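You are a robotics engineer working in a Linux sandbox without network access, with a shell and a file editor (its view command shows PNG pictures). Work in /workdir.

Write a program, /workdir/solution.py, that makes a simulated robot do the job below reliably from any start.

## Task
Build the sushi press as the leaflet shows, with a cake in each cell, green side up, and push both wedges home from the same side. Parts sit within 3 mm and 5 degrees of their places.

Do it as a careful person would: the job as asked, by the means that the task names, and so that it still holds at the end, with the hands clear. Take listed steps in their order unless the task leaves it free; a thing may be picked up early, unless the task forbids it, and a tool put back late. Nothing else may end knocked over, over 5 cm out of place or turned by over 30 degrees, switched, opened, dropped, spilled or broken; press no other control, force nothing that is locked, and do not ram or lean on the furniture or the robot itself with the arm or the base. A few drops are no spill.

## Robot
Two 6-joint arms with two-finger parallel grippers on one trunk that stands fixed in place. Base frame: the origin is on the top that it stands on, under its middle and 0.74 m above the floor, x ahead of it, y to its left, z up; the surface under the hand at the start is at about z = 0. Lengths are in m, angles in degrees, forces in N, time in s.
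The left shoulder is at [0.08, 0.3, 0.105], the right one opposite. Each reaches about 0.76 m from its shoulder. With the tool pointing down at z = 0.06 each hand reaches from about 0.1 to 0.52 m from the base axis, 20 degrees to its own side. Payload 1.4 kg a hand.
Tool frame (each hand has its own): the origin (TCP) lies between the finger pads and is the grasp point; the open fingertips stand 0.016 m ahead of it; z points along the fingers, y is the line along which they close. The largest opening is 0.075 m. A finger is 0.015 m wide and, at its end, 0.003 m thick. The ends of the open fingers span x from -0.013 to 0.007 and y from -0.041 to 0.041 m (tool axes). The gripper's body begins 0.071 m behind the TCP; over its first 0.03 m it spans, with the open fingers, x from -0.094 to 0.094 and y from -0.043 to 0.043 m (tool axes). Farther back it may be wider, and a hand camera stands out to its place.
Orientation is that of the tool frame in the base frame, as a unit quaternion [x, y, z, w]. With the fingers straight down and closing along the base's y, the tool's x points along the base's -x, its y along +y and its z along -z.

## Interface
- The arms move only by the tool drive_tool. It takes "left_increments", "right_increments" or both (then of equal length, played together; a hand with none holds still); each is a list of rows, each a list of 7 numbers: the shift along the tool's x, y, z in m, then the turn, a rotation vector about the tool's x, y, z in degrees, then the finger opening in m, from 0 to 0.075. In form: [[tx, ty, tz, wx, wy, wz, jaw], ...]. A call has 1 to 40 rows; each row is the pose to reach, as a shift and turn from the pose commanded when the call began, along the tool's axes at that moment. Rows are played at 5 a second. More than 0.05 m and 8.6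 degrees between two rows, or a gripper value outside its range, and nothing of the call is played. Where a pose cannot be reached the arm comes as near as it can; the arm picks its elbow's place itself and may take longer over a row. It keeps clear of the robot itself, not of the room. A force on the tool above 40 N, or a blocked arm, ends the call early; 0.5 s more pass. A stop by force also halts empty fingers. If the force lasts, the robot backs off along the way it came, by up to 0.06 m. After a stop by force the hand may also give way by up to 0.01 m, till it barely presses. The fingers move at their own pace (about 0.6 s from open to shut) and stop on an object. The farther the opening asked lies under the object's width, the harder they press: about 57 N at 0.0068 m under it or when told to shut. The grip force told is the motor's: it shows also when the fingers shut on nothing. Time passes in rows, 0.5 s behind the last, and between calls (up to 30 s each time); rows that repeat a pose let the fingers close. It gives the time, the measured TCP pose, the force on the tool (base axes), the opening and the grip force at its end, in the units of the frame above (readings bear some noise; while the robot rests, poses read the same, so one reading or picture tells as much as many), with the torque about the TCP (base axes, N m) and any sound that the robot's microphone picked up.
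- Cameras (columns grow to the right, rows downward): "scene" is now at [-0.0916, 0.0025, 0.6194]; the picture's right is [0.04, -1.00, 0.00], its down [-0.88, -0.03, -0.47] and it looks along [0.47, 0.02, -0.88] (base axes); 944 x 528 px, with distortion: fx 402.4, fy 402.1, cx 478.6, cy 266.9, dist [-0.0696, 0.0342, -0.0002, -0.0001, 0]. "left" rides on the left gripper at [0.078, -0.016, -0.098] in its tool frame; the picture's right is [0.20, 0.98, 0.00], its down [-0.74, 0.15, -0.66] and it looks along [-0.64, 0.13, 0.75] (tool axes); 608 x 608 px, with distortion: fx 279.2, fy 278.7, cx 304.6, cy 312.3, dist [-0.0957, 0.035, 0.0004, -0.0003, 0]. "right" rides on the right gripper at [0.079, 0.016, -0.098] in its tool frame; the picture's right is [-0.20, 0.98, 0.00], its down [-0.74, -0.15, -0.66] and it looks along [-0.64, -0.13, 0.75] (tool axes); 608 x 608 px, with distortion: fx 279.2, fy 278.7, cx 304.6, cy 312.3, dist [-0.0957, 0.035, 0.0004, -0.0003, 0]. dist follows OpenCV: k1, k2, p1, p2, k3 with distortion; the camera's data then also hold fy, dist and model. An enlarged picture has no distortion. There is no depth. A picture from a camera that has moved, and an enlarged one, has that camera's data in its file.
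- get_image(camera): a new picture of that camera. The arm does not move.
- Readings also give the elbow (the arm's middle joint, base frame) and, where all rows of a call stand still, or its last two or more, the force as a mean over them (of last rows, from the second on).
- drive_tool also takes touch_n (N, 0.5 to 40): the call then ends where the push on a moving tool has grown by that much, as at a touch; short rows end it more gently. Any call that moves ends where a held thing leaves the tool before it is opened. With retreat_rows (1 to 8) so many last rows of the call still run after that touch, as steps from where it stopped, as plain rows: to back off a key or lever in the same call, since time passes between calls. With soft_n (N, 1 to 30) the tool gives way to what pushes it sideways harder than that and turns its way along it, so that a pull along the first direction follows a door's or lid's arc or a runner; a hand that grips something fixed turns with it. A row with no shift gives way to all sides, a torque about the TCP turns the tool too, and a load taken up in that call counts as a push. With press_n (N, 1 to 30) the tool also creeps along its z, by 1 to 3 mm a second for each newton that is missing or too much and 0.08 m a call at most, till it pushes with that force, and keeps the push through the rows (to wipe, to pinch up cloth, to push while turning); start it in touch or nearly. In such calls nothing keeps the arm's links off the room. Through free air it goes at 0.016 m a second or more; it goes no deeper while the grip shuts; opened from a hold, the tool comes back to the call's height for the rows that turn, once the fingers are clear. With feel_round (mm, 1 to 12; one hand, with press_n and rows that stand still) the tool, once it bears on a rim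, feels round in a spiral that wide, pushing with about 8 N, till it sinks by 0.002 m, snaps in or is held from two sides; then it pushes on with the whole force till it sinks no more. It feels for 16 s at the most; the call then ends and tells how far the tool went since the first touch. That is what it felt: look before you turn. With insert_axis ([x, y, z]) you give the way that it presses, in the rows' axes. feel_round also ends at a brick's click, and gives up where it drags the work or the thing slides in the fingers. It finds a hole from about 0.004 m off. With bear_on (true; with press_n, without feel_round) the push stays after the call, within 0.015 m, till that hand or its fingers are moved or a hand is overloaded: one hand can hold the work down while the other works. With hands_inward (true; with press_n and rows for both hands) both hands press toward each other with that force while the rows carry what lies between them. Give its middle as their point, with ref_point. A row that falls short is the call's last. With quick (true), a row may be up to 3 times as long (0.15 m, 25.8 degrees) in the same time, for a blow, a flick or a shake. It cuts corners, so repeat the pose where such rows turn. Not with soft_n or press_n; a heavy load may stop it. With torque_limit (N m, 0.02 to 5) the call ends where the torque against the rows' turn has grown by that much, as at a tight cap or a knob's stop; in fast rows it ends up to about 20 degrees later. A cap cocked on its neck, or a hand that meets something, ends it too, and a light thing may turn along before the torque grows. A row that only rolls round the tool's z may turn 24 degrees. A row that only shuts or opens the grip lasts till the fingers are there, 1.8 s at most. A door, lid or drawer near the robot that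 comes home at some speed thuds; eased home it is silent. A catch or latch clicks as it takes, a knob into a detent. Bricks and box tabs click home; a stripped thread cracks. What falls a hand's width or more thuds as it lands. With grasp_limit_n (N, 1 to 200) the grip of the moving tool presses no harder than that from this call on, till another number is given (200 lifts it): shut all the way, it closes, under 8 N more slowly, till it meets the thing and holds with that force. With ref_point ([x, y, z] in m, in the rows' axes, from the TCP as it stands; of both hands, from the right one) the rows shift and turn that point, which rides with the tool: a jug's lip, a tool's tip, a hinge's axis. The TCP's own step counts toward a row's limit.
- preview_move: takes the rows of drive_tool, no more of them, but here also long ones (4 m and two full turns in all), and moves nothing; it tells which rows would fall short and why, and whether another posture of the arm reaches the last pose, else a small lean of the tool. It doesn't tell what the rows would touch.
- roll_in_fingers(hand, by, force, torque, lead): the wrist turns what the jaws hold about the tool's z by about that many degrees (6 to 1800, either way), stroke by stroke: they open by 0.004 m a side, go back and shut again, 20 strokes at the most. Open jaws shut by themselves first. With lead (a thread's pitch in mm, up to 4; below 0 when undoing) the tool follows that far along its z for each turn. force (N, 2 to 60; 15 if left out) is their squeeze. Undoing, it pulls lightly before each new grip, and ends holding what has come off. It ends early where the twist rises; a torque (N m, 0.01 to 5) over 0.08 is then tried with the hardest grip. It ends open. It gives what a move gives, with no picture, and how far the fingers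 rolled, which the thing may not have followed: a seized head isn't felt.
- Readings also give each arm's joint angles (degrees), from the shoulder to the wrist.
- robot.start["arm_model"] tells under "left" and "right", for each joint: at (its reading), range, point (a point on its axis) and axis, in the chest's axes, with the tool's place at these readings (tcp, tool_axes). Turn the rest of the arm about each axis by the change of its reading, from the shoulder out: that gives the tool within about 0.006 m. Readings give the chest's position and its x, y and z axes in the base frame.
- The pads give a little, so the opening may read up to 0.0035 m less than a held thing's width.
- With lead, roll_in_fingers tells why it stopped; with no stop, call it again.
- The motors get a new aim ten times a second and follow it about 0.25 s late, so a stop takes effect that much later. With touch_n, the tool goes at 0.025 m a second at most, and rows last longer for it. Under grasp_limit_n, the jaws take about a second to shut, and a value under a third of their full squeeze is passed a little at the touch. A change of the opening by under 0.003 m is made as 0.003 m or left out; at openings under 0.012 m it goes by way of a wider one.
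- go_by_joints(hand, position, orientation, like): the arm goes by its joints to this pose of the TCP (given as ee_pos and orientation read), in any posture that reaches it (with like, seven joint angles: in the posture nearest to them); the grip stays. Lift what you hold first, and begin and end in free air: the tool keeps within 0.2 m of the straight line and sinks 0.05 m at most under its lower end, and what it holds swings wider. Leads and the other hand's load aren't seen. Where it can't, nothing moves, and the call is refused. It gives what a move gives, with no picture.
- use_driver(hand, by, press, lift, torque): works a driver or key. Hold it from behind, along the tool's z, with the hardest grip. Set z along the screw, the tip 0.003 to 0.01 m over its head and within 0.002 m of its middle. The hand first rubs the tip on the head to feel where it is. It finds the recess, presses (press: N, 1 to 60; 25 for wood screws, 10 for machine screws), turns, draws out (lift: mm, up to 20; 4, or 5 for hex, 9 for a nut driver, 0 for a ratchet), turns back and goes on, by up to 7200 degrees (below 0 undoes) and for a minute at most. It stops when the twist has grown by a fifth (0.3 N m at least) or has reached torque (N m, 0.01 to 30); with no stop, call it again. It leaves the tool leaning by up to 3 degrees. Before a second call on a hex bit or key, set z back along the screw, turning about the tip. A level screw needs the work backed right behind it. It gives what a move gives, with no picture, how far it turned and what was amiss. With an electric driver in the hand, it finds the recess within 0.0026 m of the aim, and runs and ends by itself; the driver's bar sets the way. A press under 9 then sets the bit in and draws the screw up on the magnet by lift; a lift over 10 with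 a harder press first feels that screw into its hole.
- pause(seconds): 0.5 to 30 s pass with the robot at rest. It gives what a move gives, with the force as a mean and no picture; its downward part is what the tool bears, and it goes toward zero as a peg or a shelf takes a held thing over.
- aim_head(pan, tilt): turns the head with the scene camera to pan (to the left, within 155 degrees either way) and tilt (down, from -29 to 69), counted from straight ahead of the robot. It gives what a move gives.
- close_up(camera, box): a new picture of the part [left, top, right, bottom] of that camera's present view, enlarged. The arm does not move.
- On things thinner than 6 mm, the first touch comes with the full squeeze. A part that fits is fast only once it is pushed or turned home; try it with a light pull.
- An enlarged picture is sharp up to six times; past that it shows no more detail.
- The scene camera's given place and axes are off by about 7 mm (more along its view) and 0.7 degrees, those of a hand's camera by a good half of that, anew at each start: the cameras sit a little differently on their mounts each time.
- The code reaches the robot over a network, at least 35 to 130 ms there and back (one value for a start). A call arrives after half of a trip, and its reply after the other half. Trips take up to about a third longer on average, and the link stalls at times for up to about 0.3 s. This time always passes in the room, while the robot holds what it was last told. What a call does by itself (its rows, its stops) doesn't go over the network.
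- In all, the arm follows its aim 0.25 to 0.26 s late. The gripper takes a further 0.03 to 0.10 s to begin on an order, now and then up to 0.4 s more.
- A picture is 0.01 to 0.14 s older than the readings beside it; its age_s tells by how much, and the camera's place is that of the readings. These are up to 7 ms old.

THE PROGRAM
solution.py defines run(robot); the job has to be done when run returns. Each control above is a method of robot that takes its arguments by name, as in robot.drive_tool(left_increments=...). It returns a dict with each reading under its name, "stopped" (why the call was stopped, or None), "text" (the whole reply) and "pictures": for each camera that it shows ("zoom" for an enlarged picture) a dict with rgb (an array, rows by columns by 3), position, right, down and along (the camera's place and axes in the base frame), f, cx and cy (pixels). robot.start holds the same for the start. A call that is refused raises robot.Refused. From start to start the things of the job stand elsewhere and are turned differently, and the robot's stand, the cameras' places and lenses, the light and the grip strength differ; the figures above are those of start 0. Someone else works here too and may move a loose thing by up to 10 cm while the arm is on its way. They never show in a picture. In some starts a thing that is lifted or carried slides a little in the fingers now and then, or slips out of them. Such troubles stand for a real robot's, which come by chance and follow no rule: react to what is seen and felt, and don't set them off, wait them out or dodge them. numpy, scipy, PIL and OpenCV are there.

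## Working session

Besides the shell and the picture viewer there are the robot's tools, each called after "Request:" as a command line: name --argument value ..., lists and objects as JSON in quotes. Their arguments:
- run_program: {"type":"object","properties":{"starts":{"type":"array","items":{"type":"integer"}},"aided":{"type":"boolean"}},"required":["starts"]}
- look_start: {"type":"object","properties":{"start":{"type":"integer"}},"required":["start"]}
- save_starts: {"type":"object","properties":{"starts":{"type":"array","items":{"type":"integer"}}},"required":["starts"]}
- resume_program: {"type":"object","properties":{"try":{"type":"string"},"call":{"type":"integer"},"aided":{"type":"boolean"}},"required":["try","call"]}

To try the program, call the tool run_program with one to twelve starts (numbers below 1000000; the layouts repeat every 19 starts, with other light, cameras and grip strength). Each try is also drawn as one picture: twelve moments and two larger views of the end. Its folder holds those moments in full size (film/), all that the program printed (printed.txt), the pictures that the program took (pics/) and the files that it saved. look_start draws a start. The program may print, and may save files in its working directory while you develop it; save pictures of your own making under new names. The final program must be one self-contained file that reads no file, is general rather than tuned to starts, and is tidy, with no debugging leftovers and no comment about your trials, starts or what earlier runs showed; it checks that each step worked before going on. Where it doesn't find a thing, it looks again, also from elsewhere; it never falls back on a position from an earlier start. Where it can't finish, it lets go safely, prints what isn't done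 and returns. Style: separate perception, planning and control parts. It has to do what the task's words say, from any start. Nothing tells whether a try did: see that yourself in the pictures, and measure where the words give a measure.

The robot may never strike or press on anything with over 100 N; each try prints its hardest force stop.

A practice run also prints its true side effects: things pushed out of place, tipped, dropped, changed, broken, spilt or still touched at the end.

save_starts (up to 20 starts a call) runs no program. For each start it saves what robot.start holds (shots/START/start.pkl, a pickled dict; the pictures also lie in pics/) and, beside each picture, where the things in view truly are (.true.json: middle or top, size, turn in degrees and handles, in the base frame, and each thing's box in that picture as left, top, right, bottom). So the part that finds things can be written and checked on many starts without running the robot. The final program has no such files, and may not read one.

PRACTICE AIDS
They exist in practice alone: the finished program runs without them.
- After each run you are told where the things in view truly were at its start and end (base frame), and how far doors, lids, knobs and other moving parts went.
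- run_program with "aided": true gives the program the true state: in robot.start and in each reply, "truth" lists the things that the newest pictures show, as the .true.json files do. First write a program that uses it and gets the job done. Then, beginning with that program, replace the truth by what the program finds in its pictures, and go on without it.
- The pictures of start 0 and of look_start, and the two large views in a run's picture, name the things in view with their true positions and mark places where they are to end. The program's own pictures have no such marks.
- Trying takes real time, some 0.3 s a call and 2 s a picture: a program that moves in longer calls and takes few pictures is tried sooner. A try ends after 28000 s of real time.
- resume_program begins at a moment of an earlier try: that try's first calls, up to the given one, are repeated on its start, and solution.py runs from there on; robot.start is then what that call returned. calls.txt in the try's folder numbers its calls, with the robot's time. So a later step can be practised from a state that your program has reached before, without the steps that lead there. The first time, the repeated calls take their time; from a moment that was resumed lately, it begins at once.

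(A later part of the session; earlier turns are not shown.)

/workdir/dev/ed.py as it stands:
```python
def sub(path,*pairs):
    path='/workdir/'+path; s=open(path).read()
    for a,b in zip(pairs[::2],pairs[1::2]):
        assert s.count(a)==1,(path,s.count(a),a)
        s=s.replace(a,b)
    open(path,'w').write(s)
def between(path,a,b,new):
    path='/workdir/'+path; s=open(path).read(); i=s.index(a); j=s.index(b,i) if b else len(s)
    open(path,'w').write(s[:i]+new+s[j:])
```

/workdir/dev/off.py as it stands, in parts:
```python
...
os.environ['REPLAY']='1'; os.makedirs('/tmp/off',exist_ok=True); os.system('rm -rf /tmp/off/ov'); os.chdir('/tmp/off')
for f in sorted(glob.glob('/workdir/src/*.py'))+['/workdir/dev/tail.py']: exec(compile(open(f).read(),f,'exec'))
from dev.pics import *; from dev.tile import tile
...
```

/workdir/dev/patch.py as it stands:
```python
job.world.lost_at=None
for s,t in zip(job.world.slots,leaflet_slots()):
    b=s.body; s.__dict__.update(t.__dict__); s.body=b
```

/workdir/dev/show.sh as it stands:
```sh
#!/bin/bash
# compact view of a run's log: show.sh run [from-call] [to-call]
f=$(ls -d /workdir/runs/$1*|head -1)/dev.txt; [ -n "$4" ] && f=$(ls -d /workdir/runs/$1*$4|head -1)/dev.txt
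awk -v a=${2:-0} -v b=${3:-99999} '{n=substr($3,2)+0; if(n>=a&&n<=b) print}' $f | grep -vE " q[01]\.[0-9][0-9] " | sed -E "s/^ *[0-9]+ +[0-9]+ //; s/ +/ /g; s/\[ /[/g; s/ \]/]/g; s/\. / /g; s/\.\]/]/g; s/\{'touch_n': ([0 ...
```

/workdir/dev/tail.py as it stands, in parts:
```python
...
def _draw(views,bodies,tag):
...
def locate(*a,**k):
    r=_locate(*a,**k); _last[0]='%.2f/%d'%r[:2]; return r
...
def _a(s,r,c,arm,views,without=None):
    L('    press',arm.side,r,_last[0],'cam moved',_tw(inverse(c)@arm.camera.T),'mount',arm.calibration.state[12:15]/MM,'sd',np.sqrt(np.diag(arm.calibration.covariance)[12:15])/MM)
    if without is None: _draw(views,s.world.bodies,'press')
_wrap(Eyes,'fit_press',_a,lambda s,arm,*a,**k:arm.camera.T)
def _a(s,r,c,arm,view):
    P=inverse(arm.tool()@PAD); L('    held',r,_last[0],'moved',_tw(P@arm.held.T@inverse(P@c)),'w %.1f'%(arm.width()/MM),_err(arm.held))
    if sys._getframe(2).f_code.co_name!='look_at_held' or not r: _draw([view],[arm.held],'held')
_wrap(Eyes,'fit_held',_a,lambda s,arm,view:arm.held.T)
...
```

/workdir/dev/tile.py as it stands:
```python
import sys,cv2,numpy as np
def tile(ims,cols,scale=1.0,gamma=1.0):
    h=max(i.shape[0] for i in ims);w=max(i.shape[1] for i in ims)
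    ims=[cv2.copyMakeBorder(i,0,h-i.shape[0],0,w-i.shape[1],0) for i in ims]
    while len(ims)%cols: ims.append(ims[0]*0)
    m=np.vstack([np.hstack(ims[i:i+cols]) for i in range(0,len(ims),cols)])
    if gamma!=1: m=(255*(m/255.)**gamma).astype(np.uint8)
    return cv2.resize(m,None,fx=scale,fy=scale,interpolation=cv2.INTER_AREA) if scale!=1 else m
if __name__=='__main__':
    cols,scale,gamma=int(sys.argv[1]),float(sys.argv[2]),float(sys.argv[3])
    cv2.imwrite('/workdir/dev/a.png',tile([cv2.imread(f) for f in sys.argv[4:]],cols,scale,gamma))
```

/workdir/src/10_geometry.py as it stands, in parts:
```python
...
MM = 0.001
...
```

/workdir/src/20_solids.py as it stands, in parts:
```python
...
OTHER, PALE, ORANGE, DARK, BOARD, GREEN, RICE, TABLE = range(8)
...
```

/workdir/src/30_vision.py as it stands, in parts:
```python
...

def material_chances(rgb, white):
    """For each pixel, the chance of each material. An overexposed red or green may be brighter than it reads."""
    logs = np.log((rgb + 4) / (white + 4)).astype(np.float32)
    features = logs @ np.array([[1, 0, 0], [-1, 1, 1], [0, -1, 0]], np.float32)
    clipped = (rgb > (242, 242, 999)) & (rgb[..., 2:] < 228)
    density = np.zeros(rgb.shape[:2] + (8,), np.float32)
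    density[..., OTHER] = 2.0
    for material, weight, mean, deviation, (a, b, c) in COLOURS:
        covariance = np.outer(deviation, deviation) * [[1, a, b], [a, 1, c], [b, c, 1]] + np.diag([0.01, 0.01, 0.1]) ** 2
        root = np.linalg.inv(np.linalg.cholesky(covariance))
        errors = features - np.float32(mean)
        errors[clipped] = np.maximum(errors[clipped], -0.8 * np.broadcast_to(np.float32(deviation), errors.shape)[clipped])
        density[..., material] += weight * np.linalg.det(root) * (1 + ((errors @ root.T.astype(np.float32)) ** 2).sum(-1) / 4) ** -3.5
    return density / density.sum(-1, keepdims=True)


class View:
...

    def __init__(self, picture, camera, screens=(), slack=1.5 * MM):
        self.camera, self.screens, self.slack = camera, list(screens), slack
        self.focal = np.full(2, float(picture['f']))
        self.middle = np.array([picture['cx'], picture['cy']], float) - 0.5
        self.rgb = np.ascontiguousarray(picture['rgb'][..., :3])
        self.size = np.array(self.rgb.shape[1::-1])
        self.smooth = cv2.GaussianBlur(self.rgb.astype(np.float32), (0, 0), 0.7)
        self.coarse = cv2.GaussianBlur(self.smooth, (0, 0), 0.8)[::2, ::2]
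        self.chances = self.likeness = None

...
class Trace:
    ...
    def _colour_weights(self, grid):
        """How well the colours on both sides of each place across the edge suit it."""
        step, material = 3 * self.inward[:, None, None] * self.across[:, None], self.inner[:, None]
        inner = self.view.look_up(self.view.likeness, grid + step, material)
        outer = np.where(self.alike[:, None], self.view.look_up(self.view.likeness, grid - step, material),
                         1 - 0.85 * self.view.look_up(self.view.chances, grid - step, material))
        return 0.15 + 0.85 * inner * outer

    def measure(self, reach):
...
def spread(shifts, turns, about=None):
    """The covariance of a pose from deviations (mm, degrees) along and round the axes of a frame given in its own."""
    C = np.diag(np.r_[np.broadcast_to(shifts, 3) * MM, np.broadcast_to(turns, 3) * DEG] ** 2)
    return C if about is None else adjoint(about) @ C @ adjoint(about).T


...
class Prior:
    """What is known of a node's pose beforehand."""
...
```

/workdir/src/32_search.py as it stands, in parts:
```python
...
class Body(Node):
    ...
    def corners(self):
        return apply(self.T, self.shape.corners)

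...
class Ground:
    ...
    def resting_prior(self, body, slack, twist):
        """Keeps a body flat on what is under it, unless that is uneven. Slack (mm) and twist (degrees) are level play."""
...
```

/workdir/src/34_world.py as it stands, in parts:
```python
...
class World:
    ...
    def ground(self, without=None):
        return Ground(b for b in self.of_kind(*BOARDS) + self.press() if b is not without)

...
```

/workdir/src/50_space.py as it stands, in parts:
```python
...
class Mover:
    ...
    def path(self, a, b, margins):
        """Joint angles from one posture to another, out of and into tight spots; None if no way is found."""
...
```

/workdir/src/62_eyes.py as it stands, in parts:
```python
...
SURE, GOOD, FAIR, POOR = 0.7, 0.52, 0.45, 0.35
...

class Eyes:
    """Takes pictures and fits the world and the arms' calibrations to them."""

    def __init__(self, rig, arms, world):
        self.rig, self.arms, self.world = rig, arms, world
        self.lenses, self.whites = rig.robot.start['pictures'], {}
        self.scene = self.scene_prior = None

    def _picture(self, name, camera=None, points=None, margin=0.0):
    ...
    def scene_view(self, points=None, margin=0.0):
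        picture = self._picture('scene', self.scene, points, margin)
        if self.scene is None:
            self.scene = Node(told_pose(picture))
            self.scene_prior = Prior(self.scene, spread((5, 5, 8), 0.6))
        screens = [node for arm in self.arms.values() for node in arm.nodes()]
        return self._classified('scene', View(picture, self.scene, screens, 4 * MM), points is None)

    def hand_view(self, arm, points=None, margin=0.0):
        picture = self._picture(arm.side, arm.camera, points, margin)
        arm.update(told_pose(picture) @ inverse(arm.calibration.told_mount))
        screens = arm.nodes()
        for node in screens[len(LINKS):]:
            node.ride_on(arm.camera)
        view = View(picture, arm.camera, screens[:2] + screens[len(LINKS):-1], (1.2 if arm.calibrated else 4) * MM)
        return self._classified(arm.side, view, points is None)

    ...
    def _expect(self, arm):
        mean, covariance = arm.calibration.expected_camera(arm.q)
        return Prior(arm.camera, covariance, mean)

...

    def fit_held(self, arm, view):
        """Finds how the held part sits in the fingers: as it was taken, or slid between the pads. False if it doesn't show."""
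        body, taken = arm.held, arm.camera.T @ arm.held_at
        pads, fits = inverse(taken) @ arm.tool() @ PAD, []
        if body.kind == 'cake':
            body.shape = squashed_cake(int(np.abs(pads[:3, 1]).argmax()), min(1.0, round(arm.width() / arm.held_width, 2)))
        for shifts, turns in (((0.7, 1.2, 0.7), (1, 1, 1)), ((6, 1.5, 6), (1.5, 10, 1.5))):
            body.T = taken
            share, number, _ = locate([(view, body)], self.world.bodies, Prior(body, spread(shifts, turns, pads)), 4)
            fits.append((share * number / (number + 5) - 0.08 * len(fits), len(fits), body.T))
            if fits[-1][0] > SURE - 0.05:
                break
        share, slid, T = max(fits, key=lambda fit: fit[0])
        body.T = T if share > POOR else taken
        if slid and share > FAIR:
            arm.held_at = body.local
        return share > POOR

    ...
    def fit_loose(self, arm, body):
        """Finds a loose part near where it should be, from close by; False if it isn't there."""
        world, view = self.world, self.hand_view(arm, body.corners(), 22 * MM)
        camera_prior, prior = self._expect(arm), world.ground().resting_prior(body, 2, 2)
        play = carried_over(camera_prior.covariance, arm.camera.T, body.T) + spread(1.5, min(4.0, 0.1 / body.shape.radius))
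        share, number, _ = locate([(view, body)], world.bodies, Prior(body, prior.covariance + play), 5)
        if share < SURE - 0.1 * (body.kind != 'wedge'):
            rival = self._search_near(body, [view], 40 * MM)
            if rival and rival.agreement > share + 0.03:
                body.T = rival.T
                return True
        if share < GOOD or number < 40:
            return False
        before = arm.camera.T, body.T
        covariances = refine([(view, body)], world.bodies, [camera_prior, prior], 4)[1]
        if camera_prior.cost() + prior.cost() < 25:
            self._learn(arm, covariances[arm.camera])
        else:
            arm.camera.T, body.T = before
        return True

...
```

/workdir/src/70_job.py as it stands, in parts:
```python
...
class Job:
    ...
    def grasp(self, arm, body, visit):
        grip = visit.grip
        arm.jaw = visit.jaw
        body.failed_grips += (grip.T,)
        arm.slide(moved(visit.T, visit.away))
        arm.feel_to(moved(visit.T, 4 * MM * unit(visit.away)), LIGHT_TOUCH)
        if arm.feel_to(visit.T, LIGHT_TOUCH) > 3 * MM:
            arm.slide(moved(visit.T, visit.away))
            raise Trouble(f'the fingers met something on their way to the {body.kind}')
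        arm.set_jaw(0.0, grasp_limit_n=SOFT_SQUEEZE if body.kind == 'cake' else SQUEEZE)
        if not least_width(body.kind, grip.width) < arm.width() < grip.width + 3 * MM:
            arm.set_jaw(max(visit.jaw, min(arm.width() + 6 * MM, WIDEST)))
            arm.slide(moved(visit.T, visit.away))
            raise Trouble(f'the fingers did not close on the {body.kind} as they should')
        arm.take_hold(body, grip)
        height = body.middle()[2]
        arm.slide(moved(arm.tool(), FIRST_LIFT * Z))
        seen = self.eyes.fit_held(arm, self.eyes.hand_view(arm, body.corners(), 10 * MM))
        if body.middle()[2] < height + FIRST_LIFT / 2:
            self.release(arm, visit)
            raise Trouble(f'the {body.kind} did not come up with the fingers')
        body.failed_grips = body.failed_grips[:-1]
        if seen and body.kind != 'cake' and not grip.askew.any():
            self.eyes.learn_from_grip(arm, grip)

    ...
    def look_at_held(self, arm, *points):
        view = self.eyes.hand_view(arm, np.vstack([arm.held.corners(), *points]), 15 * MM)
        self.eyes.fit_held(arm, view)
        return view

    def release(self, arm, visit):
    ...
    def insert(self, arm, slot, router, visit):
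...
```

Request:
resume_program --try "015_start1" --call 277 --aided true

```text
start 1: the program ran to its end; ended at 1379 s after 296 calls; force stops 0; side effects: none; picture: runs/021_start1/film.png
truly, at the start (base frame, m): sushi press base middle [0.325, 0.01, 0.07], turned -90.0 degrees; long mould wall middle [0.22, 0.307, 0.03], turned -92.0 degrees; thick end wall middle [0.415, 0.505, 0.019], turned -35.0 degrees; thin divider middle [0.38, 0.331, 0.027], turned -2.0 degrees; long mould wall middle [0.278, 0.305, 0.03], turned -92.0 degrees; thick end wall middle [0.479, 0.363, 0.024], turned 174.0 degrees; thin divider middle [0.377, 0.271, 0.027], turned -2.0 degrees; knotweed sushi cake middle [0.215, 0.049, 0.015], turned 142.0 degrees; knotweed sushi cake middle [0.088, -0.145, 0.015], turned -53.0 degrees; knotweed sushi cake middle [0.239, -0.373, 0.023], turned -69.0 degrees; pressing lid middle [0.317, -0.224, 0.027], turned 51.0 degrees; cross bar middle [0.206, -0.491, 0.007], turned -162.0 degrees; wedge middle [0.463, -0.3, 0.018], turned -38.0 degrees; wedge middle [0.431, -0.103, 0.01], turned 165.0 degrees; sushi mould board middle [0.32, 0.303, 0.008], turned -92.0 degrees; sushi cake board middle [0.315, -0.292, 0.004], turned -90.0 degrees
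truly, at the end (base frame, m): sushi press base middle [0.325, 0.01, 0.07], turned -90.0 degrees; long mould wall middle [0.358, 0.009, 0.044], turned 90.0 degrees; thick end wall middle [0.325, 0.096, 0.047], turned 180.0 degrees; thin divider middle [0.324, -0.019, 0.047], turned 0.0 degrees; long mould wall middle [0.292, 0.009, 0.044], turned 90.0 degrees; thick end wall middle [0.325, -0.077, 0.047], turned 180.0 degrees; thin divider middle [0.325, 0.037, 0.047], turned 0.0 degrees; pressing lid middle [0.325, 0.008, 0.077], turned 90.0 degrees; cross bar middle [0.325, 0.009, 0.103], turned -90.0 degrees; wedge middle [0.463, -0.3, 0.018], turned -38.0 degrees; wedge middle [0.431, -0.103, 0.01], turned 165.0 degrees; blue tea bowl middle [-0.023, -0.72, 0.023], turned -90.0 degrees; blue tea bowl middle [0.073, -0.688, 0.023], turned -90.0 degrees; side-handled teapot middle [0.028, -0.803, 0.031], turned -90.0 degrees; ringed tea tray middle [0.2, -0.795, 0.006], turned -90.0 degrees; teapot lid middle [-0.027, -0.905, 0.014], turned -90.0 degrees
The bar stuck 43 mm short of its place.
The bar stuck 43 mm short of its place.
Not in place: left wedge, right wedge.
```

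```bash
cd /workdir && W=170 dev/show.sh 021 277 700 | grep -vE "drive|check" | cut -c1-150
```

```text
#277 PICK middle cake right w45 tilt 15 cam-low jaw 63 g0.7 c0.0 drop None at [87.4 -148.6 30.3] 
#281 loose cake True 0.73/354 moved [1.1 -0.3 0.1 -0.3 -0.1 -0.6] cam [-1.3 -0.7 0.7 0 0 0] err [-0.7 -2.5 0] yaw 127/-53 tilt 0/0
#283 feel_to left 1.4 [-0.3 1.3 0.6] 0.2 deg
#284 feel_to left 0.6 [0.4 -0.1 0.3] 0.2 deg
#286 shut {'grasp_limit_n': 2.0} w 41.3 N 0.8
#288 held True 0.64/248 moved [-0.4 0.4 -0.2 0 0.1 -0.1] w 41.3 err [-0.7 -1.9 -0.1] yaw 127/-53 tilt 0/0
#289 PUT right w45 tilt 15 cam-low jaw 55 g0.0 c1.9 drop 0.031 at [323.9 7.8 88.7]
#293 held True 0.76/249 moved [0 0 0 -0.1 -0.1 0] w 41.3 err [-0.7 -0.1 0.2] yaw 90/-90 tilt 0/0
#293 press right True 0.64/601 cam moved [0 1.3 0.3 0.4 0 0.2]
#294 feel_to left 1.0 [-0.4 -0.9 0.1] 0.2 deg
#295 feel_to left 1.4 [-0.7 0.1 1.2] 0.2 deg
#296 held True 0.75/228 moved [0.1 0 -0.1 0.1 0 -0.1] w 41.3 err [-1.1 -0.1 0.2] yaw 90/-90 tilt 0/0
#299 press right True 0.55/887 cam moved [-0.3 0.9 0.2 0 0 0]
#299 seated True 0.22/95 [1.2 0.5 -0.2] 1.0 deg err [0 -1 -0.4] yaw 90/-90 tilt 1/0
#299 PICK left cake right w50 tilt 15 cam-low jaw 68 g0.5 c0.0 drop None at [215.5 47.1 30.1] 
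#303 loose cake True 0.85/235 moved [-0.6 -0.5 0.2 0 0 -0.2] cam [-0.9 -0.4 0 0.2 0.1 0.1] err [1.1 -1.7 0] yaw 142/142 tilt 0/0
#305 feel_to left 0.7 [0 -0.1 0.6] 0.1 deg
#306 feel_to left 0.9 [-0.1 -0.8 -0.3] 0.1 deg
#309 shut {'grasp_limit_n': 2.0} w 43.9 N 2.4
#311 held True 0.56/201 moved [-0.7 0.2 0 0.1 -0.2 0.1] w 43.9 err [1.4 -2.3 0.2] yaw 142/142 tilt 0/0
#312 PUT right w50 tilt 15 cam-low jaw 60 g0.0 c1.9 drop 0.031 at [324.6 63 88.6]
#317 held True 0.73/201 moved [0.2 0.1 0.2 0.1 -1.4 -0.2] w 43.9 err [0.8 -2.9 0.5] yaw 90/90 tilt 1/0
#317 press right True 0.68/550 cam moved [0.7 0.3 0.4 0 0.2 0]
#318 feel_to left 1.7 [-1.1 1 -0.8] 0.4 deg
#319 held True 0.72/197 moved [0 -0.1 0 0.2 0.1 0.1] w 43.9 err [-0.6 -1.1 -0.2] yaw 90/90 tilt 0/1
#319 press right True 0.63/602 cam moved [-0.3 -0.2 -0.7 -0.1 -0.1 0]
#320 feel_to left 0.9 [-0.4 0.8 0] 0.2 deg
#325 feel_to left 1.0 [-0.4 0.4 0.8] 0.3 deg
#326 held True 0.77/179 moved [0.6 0 -0.6 0 0.5 -0.1] w 43.9 err [0.7 -3.7 0.8] yaw 90/90 tilt 1/1
#329 press right True 0.64/872 cam moved [0.1 0.4 0.3 0.1 0 0.1]
#329 seated True 0.87/187 [0.2 -0.3 1.2] 1.2 deg err [0.1 -2.1 1] yaw 90/90 tilt 1/0
#329 PICK right cake right w50 tilt 0 jaw 68 g0.9 c0.0 drop None at [236.4 -366.7 43.1] 
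#334 loose cake True 0.79/264 moved [3 -0.4 1.2 0 -0.2 0] cam [1.1 -0.5 2 0.1 -0.2 0.1] err [0.8 -1.6 0.2] yaw 111/-69 tilt 0/0
#336 feel_to left 2.2 [1 -0.5 1.9] 0.3 deg
#337 feel_to left 1.1 [0.8 -0.7 0.3] 0.3 deg
#340 shut {'grasp_limit_n': 2.0} w 42.9 N 3.6
#342 held True 0.79/199 moved [-0.3 0.3 0.5 0.3 -0.4 -0.1] w 42.9 err [0.7 -1.7 0.2] yaw 111/-69 tilt 1/0
#343 PUT right w50 tilt 0 jaw 60 g0.0 c0.3 drop 0.022 at [325 -58.6 86.9]
#348 held True 0.70/202 moved [0.4 0 -0.1 -0.3 0 0] w 42.9 err [0 -1.9 -0.4] yaw -90/90 tilt 0/1
#348 press right True 0.55/578 cam moved [0.7 -1.2 -0.2 -0.6 -0.2 0.1]
#349 feel_to left 0.7 [0.2 -0.6 -0.4] 0.2 deg
#350 feel_to left 1.6 [0 -1.5 -0.6] 0.2 deg
#351 held True 0.81/135 moved [0.6 -0.1 -0.5 0.1 -0.1 0.2] w 42.9 err [-0.4 -1.4 0.8] yaw -90/90 tilt 0/1
#354 press right True 0.53/976 cam moved [-1.2 0.4 -0.2 -0.1 0.4 0]
#354 seated True 0.80/147 [2.3 1.7 1.6] 0.9 deg err [0.3 -2.1 1.4] yaw -90/90 tilt 1/0
#354 PICK lid right w16 tilt 15 cam-low jaw 42 g1.1 c0.0 drop None at [316.2 -227.1 54] 
#358 loose lid False 0.27/419 moved [1.2 0 -1.3 1.4 -0.3 -3.6] cam [-0.9 -0.4 -0.1 0 -0.1 0] err [69.4 12.1 -0.4] yaw 48/48 tilt 1/0
#359 find again False [318.4 -225.9 26.6] err [69.4 12.1 -0.4] yaw 48/48 tilt 1/0
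#367 survey: missing {} cam [0.1 -0.3 -1.7 -0.1 0.3 -0.2]
#367 PICK lid right w16 tilt 15 cam-low jaw 42 g1.4 c0.0 drop None at [264.6 -222.5 53.4] 
#370 loose lid True 0.77/570 moved [1.2 1.6 -0.2 0.6 0.2 0] cam [-0.9 -0.2 0.2 0.1 -0.1 0] err [-0.1 -0.8 0.1] yaw 49/48 tilt 0/0
#372 feel_to left 1.9 [0.4 0.1 1.9] 0.2 deg
#373 feel_to left 1.5 [0.4 0 1.5] 0.2 deg
#375 shut {'grasp_limit_n': 40.0} w 15.2 N 39.7
#377 held True 0.74/431 moved [0.1 0.3 -0.5 0.1 0.1 0] w 15.2 err [0 -1.4 0.4] yaw 48/48 tilt 0/0
#378 PUT right w16 tilt 15 cam-low jaw 26 g0.0 c0.5 drop 0.0 at [324.6 32.5 103.7]
#384 held True 0.70/434 moved [0 0.1 0 0.3 0 -0.1] w 14.9 err [-0.6 -0.6 0.4] yaw 90/90 tilt 0/0
#384 press right True 0.68/568 cam moved [-0.6 0 0.3 0.3 0 0]
#385 feel_to left 1.5 [0.3 0.6 1.4] 0.3 deg
#386 held True 0.65/434 moved [0 0 0.1 -0.1 0 0] w 14.9 err [1.4 -1.8 -0.2] yaw 90/90 tilt 0/1
#386 press right True 0.65/571 cam moved [0.8 0.4 0.3 0 0.1 -0.1]
#387 feel_to left 1.0 [-0.7 0.2 0.6] 0.1 deg
#391 feel_to left 1.4 [0.2 -0.6 1.3] 0.3 deg
#394 press right True 0.69/856 cam moved [0.7 0.2 -0.1 -0.1 0 -0.1]
#394 seated True 0.77/525 [0.5 0.6 -0.2] 0.5 deg err [0.1 -0.3 -0.2] yaw 90/90 tilt 0/0
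#394 PICK bar right w30 tilt 15 cam-low jaw 48 g1.1 c0.5 drop None at [206.8 -495 20.8] 
#399 loose bar True 0.76/306 moved [-4.9 0.9 -0.1 -0.4 0.5 0] cam [-1 1.2 2.8 -0.8 0.1 0.2] err [16.7 2.2 -0.2] yaw 18/-162 tilt 1/0
#401 feel_to left 1.2 [-0.9 0.8 -0.1] 0.3 deg
#402 feel_to left 0.5 [0.2 -0.4 -0.2] 0.3 deg
#404 shut {'grasp_limit_n': 40.0} w 29.4 N 36.0
#406 held True 0.76/236 moved [0.3 -0.6 -0.1 0.2 -0.3 -0.2] w 29.4 err [16.5 2 0] yaw 18/-162 tilt 0/0
#407 PUT right w30 tilt 15 cam-low jaw 40 g0.0 c1.0 drop 0.0 at [324.1 -13.8 115.6]
#410 held True 0.69/231 moved [0.2 0.3 -0.3 0.2 0.1 0] w 29.4 err [-1 12 -1.7] yaw 90/-90 tilt 0/1
#410 press right True 0.66/628 cam moved [-1.2 0.2 -0.7 0.2 -0.2 0.1]
#411 feel_to left 2.7 [-0.7 -1.3 -2.3] 0.3 deg
#412 held True 0.79/223 moved [5.7 0.2 -2.1 0 -0.5 -0.2] w 29.4 err [0.6 5.3 -0.8] yaw 90/-90 tilt 0/1
#412 press right True 0.67/611 cam moved [0 -0.2 0 0 0 0]
#413 feel_to left 1.3 [0 -0.9 -1] 0.1 deg
#414 held True 0.79/208 moved [0 0 0 0.1 0 0] w 29.4 err [0.6 4.7 -1.1] yaw 90/-90 tilt 0/0
#414 press right True 0.68/593 cam moved [0.1 0.1 0.5 0 0.1 0]
#415 feel_to left 0.4 [-0.1 0.3 0.1] 0.1 deg
#417 feel_to left 44.9 [0.4 -0.6 44.9] 0.4 deg
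#417 !! The bar stuck 43 mm short of its place.
#419 held True 0.81/208 moved [0 0 -0.1 0.1 1 0] w 29.4 err [1.6 4.1 -1.8] yaw 90/-90 tilt 1/1
#419 press right True 0.68/586 cam moved [0.3 0.4 0.2 0 0.1 0]
#420 feel_to left 1.0 [-0.3 -0.3 -0.9] 0.9 deg
#421 held True 0.80/209 moved [0 0 0 0 0 0] w 29.4 err [1 4.6 -1.4] yaw 90/-90 tilt 1/1
#421 press right True 0.59/588 cam moved [0.7 -0.2 0.3 0 0.1 -0.1]
#422 feel_to left 0.8 [0.6 0.4 -0.5] 0.5 deg
#423 held True 0.78/210 moved [0 0 0 0 0 0] w 29.4 err [1.2 5.2 -1.1] yaw 90/-90 tilt 1/0
#423 press right True 0.70/587 cam moved [-0.1 0.2 0.1 0 0.1 0]
#424 feel_to left 1.4 [-0.4 0.9 -1] 0.3 deg
#425 held True 0.79/210 moved [0 0 0 0 0 0] w 29.4 err [-0.4 5.5 -0.7] yaw 90/-90 tilt 0/0
#425 press right True 0.67/588 cam moved [-1.1 -0.1 -0.2 0.1 -0.2 0.1]
#426 feel_to left 1.0 [0.5 0.8 -0.5] 0.2 deg
#428 feel_to left 44.1 [0.6 -0.1 44.1] 0.7 deg
#428 !! The bar stuck 43 mm short of its place.
#430 held True 0.79/209 moved [0 0 -0.1 0 1 0] w 29.4 err [1.1 5.8 -2.2] yaw 90/-90 tilt 1/1
#430 press right True 0.62/574 cam moved [0 -0.1 -0.5 -0.1 -0.1 0]
#431 feel_to left 1.1 [-0.7 -0.8 0.4] 0.7 deg
#432 held True 0.78/209 moved [0 0 0 0 0 0] w 29.4 err [0.7 4.1 -1.2] yaw 90/-90 tilt 1/0
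#432 press right True 0.71/570 cam moved [0.2 0.1 0.4 0 0.1 0]
#433 feel_to left 1.3 [-0.7 -0.1 1.1] 0.5 deg
#435 feel_to left 3.1 [0.9 2.8 1] 0.6 deg
#438 press right True 0.61/1062 cam moved [0.9 0.2 -0.2 -0.2 0 -0.1]
#438 seated True 0.79/276 [-0.5 0.2 -0.7] 0.2 deg err [-0.3 -0.3 -0.7] yaw 90/-90 tilt 0/0
#438 PICK left wedge left w14 tilt 29 cam-low jaw 26 g0.7 c0.3 drop None at [438 -79.1 22.1] 
#445 loose wedge False 0.16/234 moved [1.6 -0.6 0.3 -0.2 -1.7 -0.2] cam [0.9 0.3 0.3 0.1 0.1 0.1] err [-0.2 -0.5 0.1] yaw 165/165 tilt 1/0
#446 find again False [430.8 -103.5 10.1] err [-0.2 -0.5 0.1] yaw 165/165 tilt 1/0
#455 survey: missing {} cam [0.1 -0.3 -1.7 -0.1 0.3 -0.2]
#455 PICK left wedge right w14 tilt 2 jaw 32 g0.6 c0.2 drop None at [435.5 -84.9 21.1] 
#463 loose wedge True 0.31/280 moved [3.3 -2.6 19.8 16.7 177.9 -1.9] cam [-0.8 0.3 0.1 0.1 0 0] err [0.4 0.6 0.2] yaw 165/165 tilt 1/0
#463 PICK left wedge left w14 tilt 31 cam-low jaw 32 g0.7 c0.3 drop None at [438.1 -76.9 21.6] 
#472 loose wedge False 0.14/267 moved [0.2 0.6 0.1 -1.8 0.4 0] cam [0.9 -0.1 0.1 0 0 0] err [-0.1 -0.3 0.2] yaw 165/165 tilt 1/0
#473 find again False [430.9 -103.3 10.2] err [-0.1 -0.3 0.2] yaw 165/165 tilt 1/0
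#482 survey: missing {} cam [0.1 -0.3 -1.7 -0.1 0.3 -0.2]
#482 PICK left wedge right w20 tilt 15 cam-low jaw 38 g1.3 c0.1 drop None at [439.1 -89.1 22.5] 
#488 loose wedge True 0.30/313 moved [-6.8 -1 6.1 -0.4 91.3 -0.5] cam [-1.1 -0.3 0.1 0.1 0 0.1] err [0.2 0.1 -0.1] yaw 165/165 tilt 1/0
#488 PICK left wedge left w14 tilt 30 cam-low jaw 32 g0.7 c0.3 drop None at [437.8 -77.5 21.7] 
#499 loose wedge False 0.32/275 moved [0.4 0.7 0.2 -1.1 0.1 -0.1] cam [1.2 0.6 0.4 0 0 0.1] err [-0.5 -0.6 0.1] yaw 165/165 tilt 1/0
#500 find again False [430.5 -103.6 10.1] err [-0.5 -0.6 0.1] yaw 165/165 tilt 1/0
#509 survey: missing {} cam [0.1 -0.3 -1.7 -0.1 0.3 -0.2]
#509 PICK left wedge right w20 tilt 15 cam-low jaw 38 g1.3 c0.1 drop None at [439.1 -89.1 22.5] 
#514 loose wedge True 0.55/237 moved [-6.8 -1.4 5.8 -0.4 91.4 -0.4] cam [-1 -0.6 -0.3 -0.1 0 0.1] err [0 0.6 -0.1] yaw 165/165 tilt 1/0
#514 PICK left wedge left w14 tilt 30 cam-low jaw 32 g0.7 c0.3 drop None at [437.6 -77 21.7] 
#525 loose wedge False 0.17/280 moved [-0.4 0.4 0.4 -0.8 0.3 0] cam [1.3 -0.2 0 0.1 0 0.1] err [0.2 -0.1 0.3] yaw 165/165 tilt 1/0
#526 find again False [431.2 -103.1 10.3] err [0.2 -0.1 0.3] yaw 165/165 tilt 1/0
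#535 survey: missing {} cam [0.1 -0.3 -1.7 -0.1 0.3 -0.2]
#535 PICK left wedge right w20 tilt 15 cam-low jaw 38 g1.3 c0.1 drop None at [439 -89 22.5] 
#540 loose wedge True 0.50/253 moved [-6.7 -0.7 6.6 -0.4 91.2 -0.4] cam [-1.1 0.1 0.2 0 0 0] err [0.6 -0.3 0] yaw 165/165 tilt 1/0
#540 PICK left wedge left w14 tilt 30 cam-low jaw 32 g0.7 c0.3 drop None at [438.2 -77.9 21.7] 
#551 loose wedge False 0.18/246 moved [0.9 0.6 0.2 -0.6 -0.1 0] cam [1 -0.3 0.1 0 0 0] err [-0.4 -0.7 0.2] yaw 165/165 tilt 1/0
#552 find again False [430.6 -103.7 10.2] err [-0.4 -0.7 0.2] yaw 165/165 tilt 1/0
#561 survey: missing {} cam [0.1 -0.3 -1.7 -0.1 0.3 -0.2]
#561 PICK left wedge right w20 tilt 15 cam-low jaw 38 g1.3 c0.1 drop None at [438.9 -89 22.4] 
#566 loose wedge True 0.29/330 moved [-6.6 -1.3 6.3 -1 90.6 -0.1] cam [-0.5 -0.3 0 0 -0.1 0.1] err [0.5 0.3 0] yaw 165/165 tilt 1/0
#573 !! Not in place: left wedge, right wedge.
#573 end
```

View /workdir/runs/021_start1/film.png

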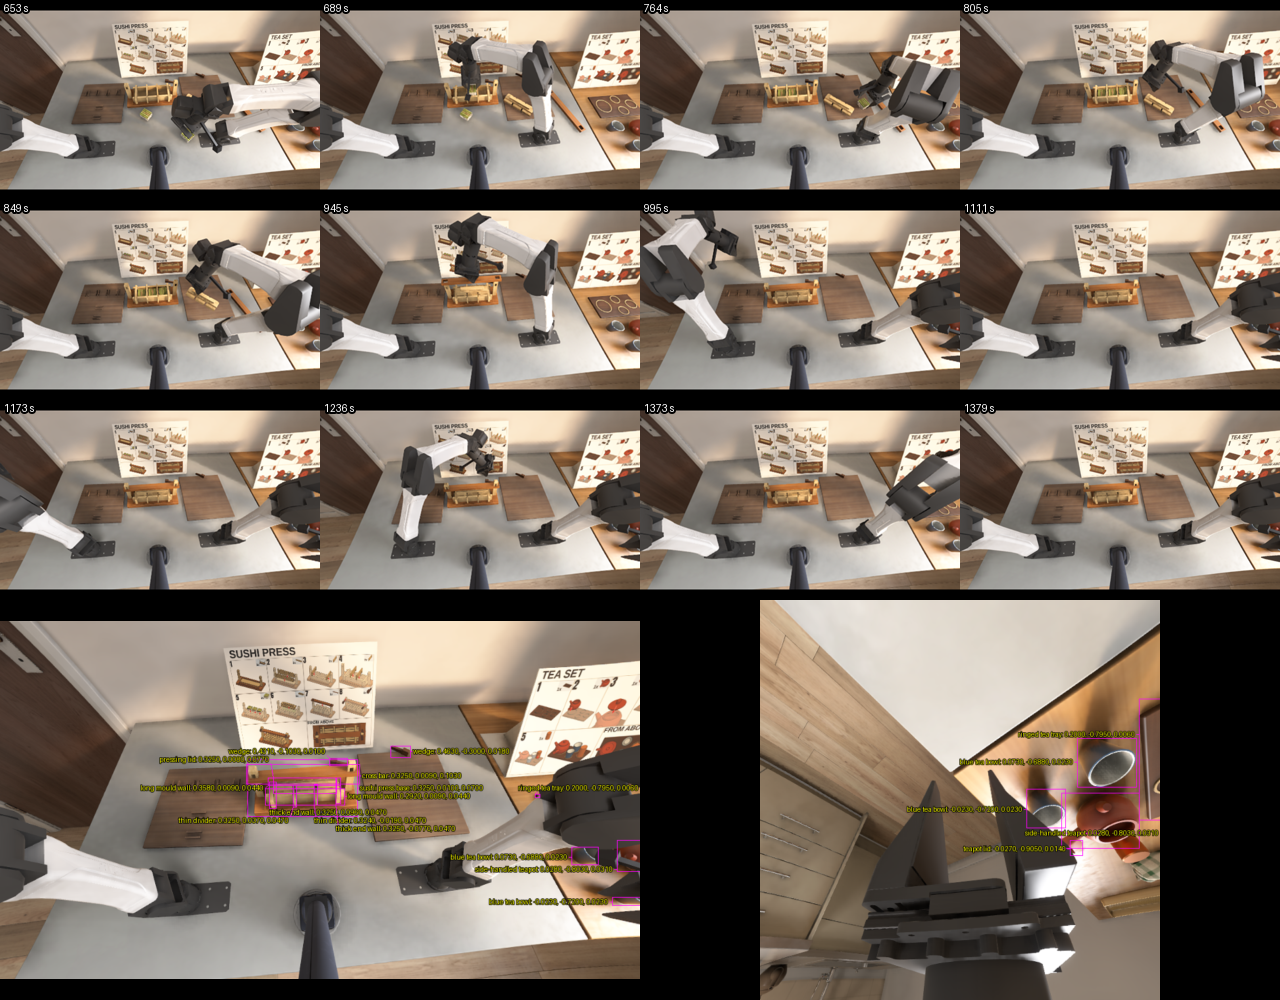

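```bash
cd /workdir && o=runs/021_start1/ov; python3 dev/tile.py 4 0.62 1 $o/399* $o/406* $o/412* $o/438* $o/445* $o/463* $o/514* $o/359*
```

```text
(no output)
```

View /workdir/dev/a.png

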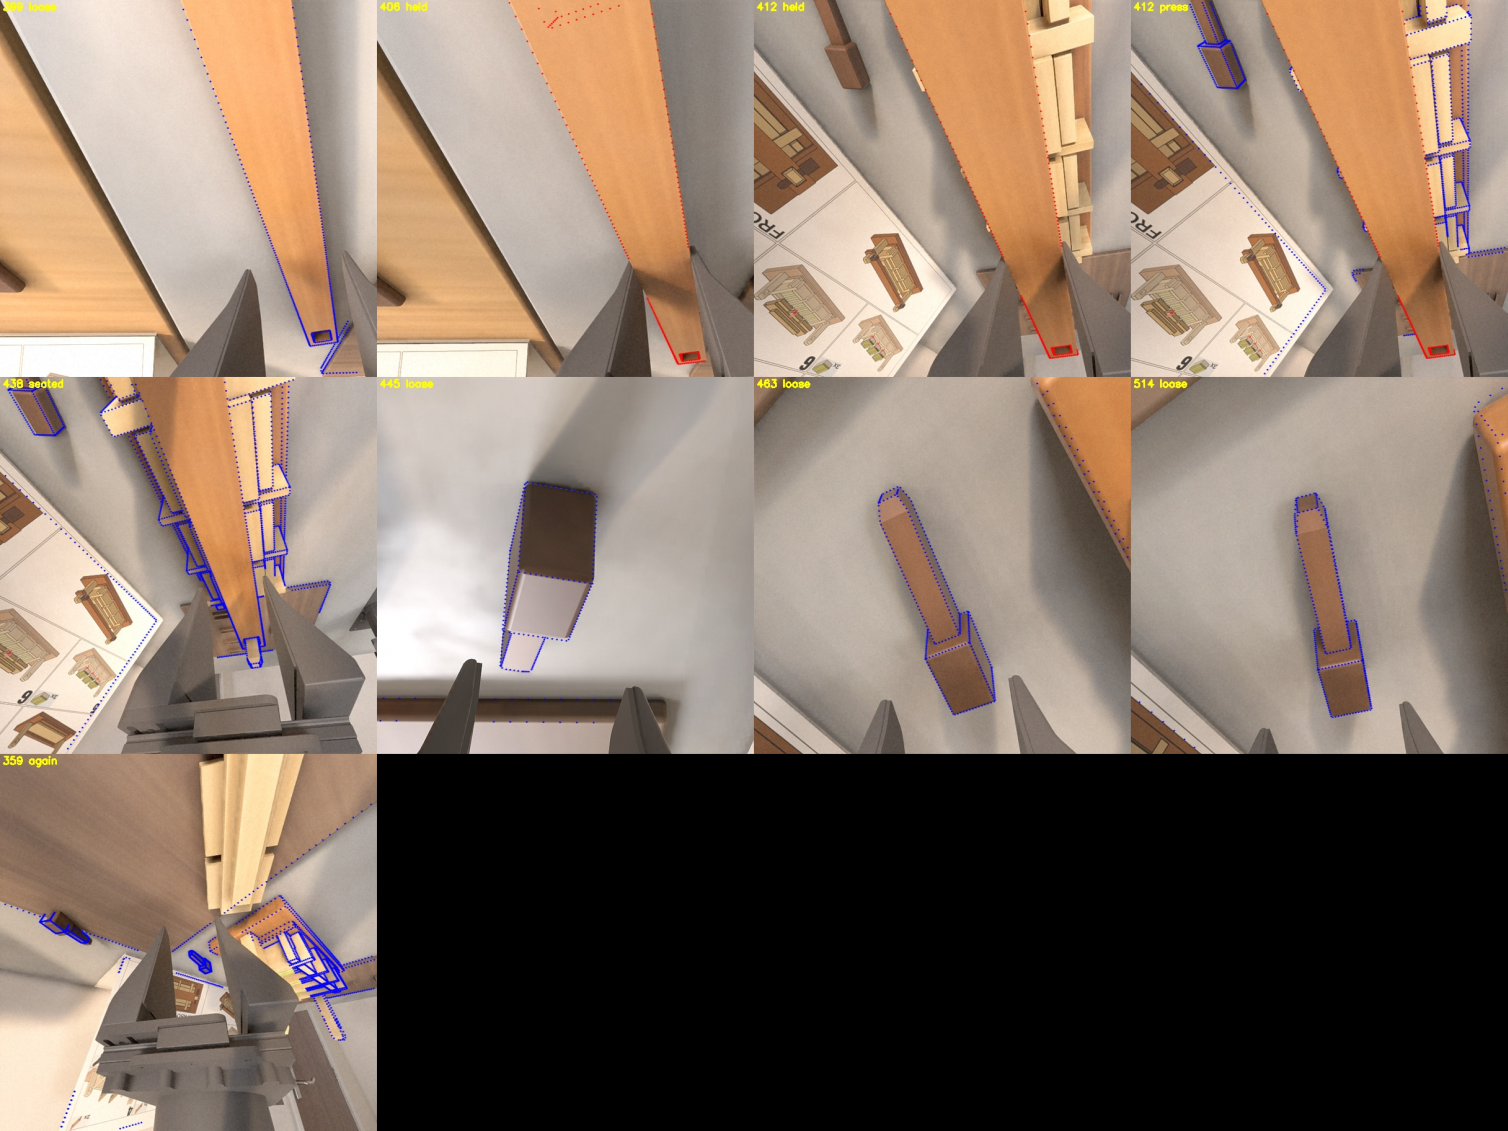

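```bash
cd /workdir && cat > /tmp/e.py <<'EOF'
import sys; sys.path.insert(0,'/workdir/dev')
from ed import *
sub('src/30_vision.py','''    def __init__(self, picture, camera, screens=(), slack=1.5 * MM):
        self.camera, self.screens, self.slack = camera, list(screens), slack
''','''    def __init__(self, picture, camera, screens, slack, glare=False):
        self.camera, self.screens, self.slack, self.glare = camera, list(screens), slack, glare
''','''        return 0.15 + 0.85 * inner * outer
''','''        least = 0.15 + self.view.glare * GLOSS[material]
        return least + (1 - least) * inner * outer
''','''

def material_chances''','''# How little the colour of a polished material says in a camera that may face the window.
GLOSS = np.array([{DARK: 0.55, ORANGE: 0.25}.get(material, 0.0) for material in range(8)])


def material_chances''')
sub('src/62_eyes.py',"(1.2 if arm.calibrated else 4) * MM)","(1.2 if arm.calibrated else 4) * MM, True)",
'''    def fit_held(self, arm, view):''','''    def fit_held(self, arm, views):''',
'''            share, number, _ = locate([(view, body)], self.world.bodies, Prior(body, spread(shifts, turns, pads)), 4)
''','''            prior = Prior(body, spread(shifts, turns, pads) + lengthwise(body) / 3)
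            share, number, _ = locate([(view, body) for view in views], self.world.bodies, prior, 4)
''',
'''        if slid and share > FAIR:
''','''        if (slid or len(views) > 1) and share > FAIR:
''',
'''        camera_prior, prior = self._expect(arm), world.ground().resting_prior(body, 2, 2)
''','''        camera_prior, prior = self._expect(arm), world.ground().resting_prior(body, 2, 2)
        prior = Prior(body, prior.covariance + lengthwise(body), prior.mean)
''',
'''class Eyes:''','''def lengthwise(body):
    """A covariance for how little the long, plain edges of the bar tell about its place along them."""
    return spread((12 * (body.kind == 'bar'), 0, 0), 0)


class Eyes:''')
sub('src/70_job.py','self.eyes.fit_held(arm, self.eyes.hand_view(arm, body.corners(), 10 * MM))','self.eyes.fit_held(arm, [self.eyes.hand_view(arm, body.corners(), 10 * MM)])',
'''        view = self.eyes.hand_view(arm, np.vstack([arm.held.corners(), *points]), 15 * MM)
        self.eyes.fit_held(arm, view)
        return view
''','''        """Fits the held part anew and gives the hand's view. The bar's ends show only in the scene camera."""
        views = [self.eyes.hand_view(arm, np.vstack([arm.held.corners(), *points]), 15 * MM)]
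        if arm.held.kind == 'bar':
            views.append(self.eyes.scene_view(arm.held.corners(), 15 * MM))
        self.eyes.fit_held(arm, views)
        return views[0]
''')
sub('dev/tail.py',"def _a(s,r,c,arm,view):","def _a(s,r,c,arm,views):","if sys._getframe(2).f_code.co_name!='look_at_held' or not r: _draw([view],[arm.held],'held')","_draw(views if sys._getframe(2).f_code.co_name!='look_at_held' or not r else views[1:],[arm.held],'held')")
EOF
python3 /tmp/e.py && echo "/workdir/runs/021_start1 394" > dev/resume.txt && echo pass > dev/patch.py && ./mk.sh src/*.py dev/tail.py && python3 -c "import solution"; head -3 runs/021_start1/calls.txt; tail -2 runs/021_start1/calls.txt
```

```text
1 2.2 s drive_tool
2 7.8 s drive_tool
3 9.9 s drive_tool
572 1375.1 s drive_tool
573 1379.2 s drive_tool
```

Request:
resume_program --try "021_start1" --call 394 --aided true

```text
start 1: the program ran to its end; ended at 1451 s after 262 calls; force stops 0; side effects: none; picture: runs/022_start1/film.png
truly, at the start (base frame, m): sushi press base middle [0.325, 0.01, 0.07], turned -90.0 degrees; long mould wall middle [0.22, 0.307, 0.03], turned -92.0 degrees; thick end wall middle [0.415, 0.505, 0.019], turned -35.0 degrees; thin divider middle [0.38, 0.331, 0.027], turned -2.0 degrees; long mould wall middle [0.278, 0.305, 0.03], turned -92.0 degrees; thick end wall middle [0.479, 0.363, 0.024], turned 174.0 degrees; thin divider middle [0.377, 0.271, 0.027], turned -2.0 degrees; knotweed sushi cake middle [0.215, 0.049, 0.015], turned 142.0 degrees; knotweed sushi cake middle [0.088, -0.145, 0.015], turned -53.0 degrees; knotweed sushi cake middle [0.239, -0.373, 0.023], turned -69.0 degrees; pressing lid middle [0.317, -0.224, 0.027], turned 51.0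 degrees; cross bar middle [0.206, -0.491, 0.007], turned -162.0 degrees; wedge middle [0.463, -0.3, 0.018], turned -38.0 degrees; wedge middle [0.431, -0.103, 0.01], turned 165.0 degrees; sushi mould board middle [0.32, 0.303, 0.008], turned -92.0 degrees; sushi cake board middle [0.315, -0.292, 0.004], turned -90.0 degrees
truly, at the end (base frame, m): sushi press base middle [0.325, 0.01, 0.07], turned -90.0 degrees; long mould wall middle [0.358, 0.009, 0.044], turned 90.0 degrees; thick end wall middle [0.325, 0.096, 0.047], turned 180.0 degrees; thin divider middle [0.324, -0.019, 0.047], turned 0.0 degrees; long mould wall middle [0.292, 0.009, 0.044], turned 90.0 degrees; thick end wall middle [0.325, -0.077, 0.047], turned 180.0 degrees; thin divider middle [0.325, 0.037, 0.047], turned 0.0 degrees; pressing lid middle [0.325, 0.008, 0.077], turned 90.0 degrees; cross bar middle [0.325, 0.01, 0.103], turned -90.0 degrees; wedge middle [0.317, -0.112, 0.121], turned -90.0 degrees; wedge middle [0.313, 0.132, 0.121], turned -89.0 degrees; blue tea bowl middle [-0.023, -0.72, 0.023], turned -90.0 degrees; blue tea bowl middle [0.073, -0.688, 0.023], turned -90.0 degrees; side-handled teapot middle [0.028, -0.803, 0.031], turned -90.0 degrees; ringed tea tray middle [0.2, -0.795, 0.006], turned -90.0 degrees; teapot lid middle [-0.027, -0.905, 0.014], turned -90.0 degrees
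left wedge: the fingers met something on their way to the wedge.
left wedge: the fingers met something on their way to the wedge.
left wedge: the fingers met something on their way to the wedge.
left wedge: the fingers met something on their way to the wedge.
left wedge: the fingers met something on their way to the wedge.
left wedge: the fingers met something on their way to the wedge.
left wedge: the fingers met something on their way to the wedge.
left wedge: the fingers met something on their way to the wedge.
The press is built.
```

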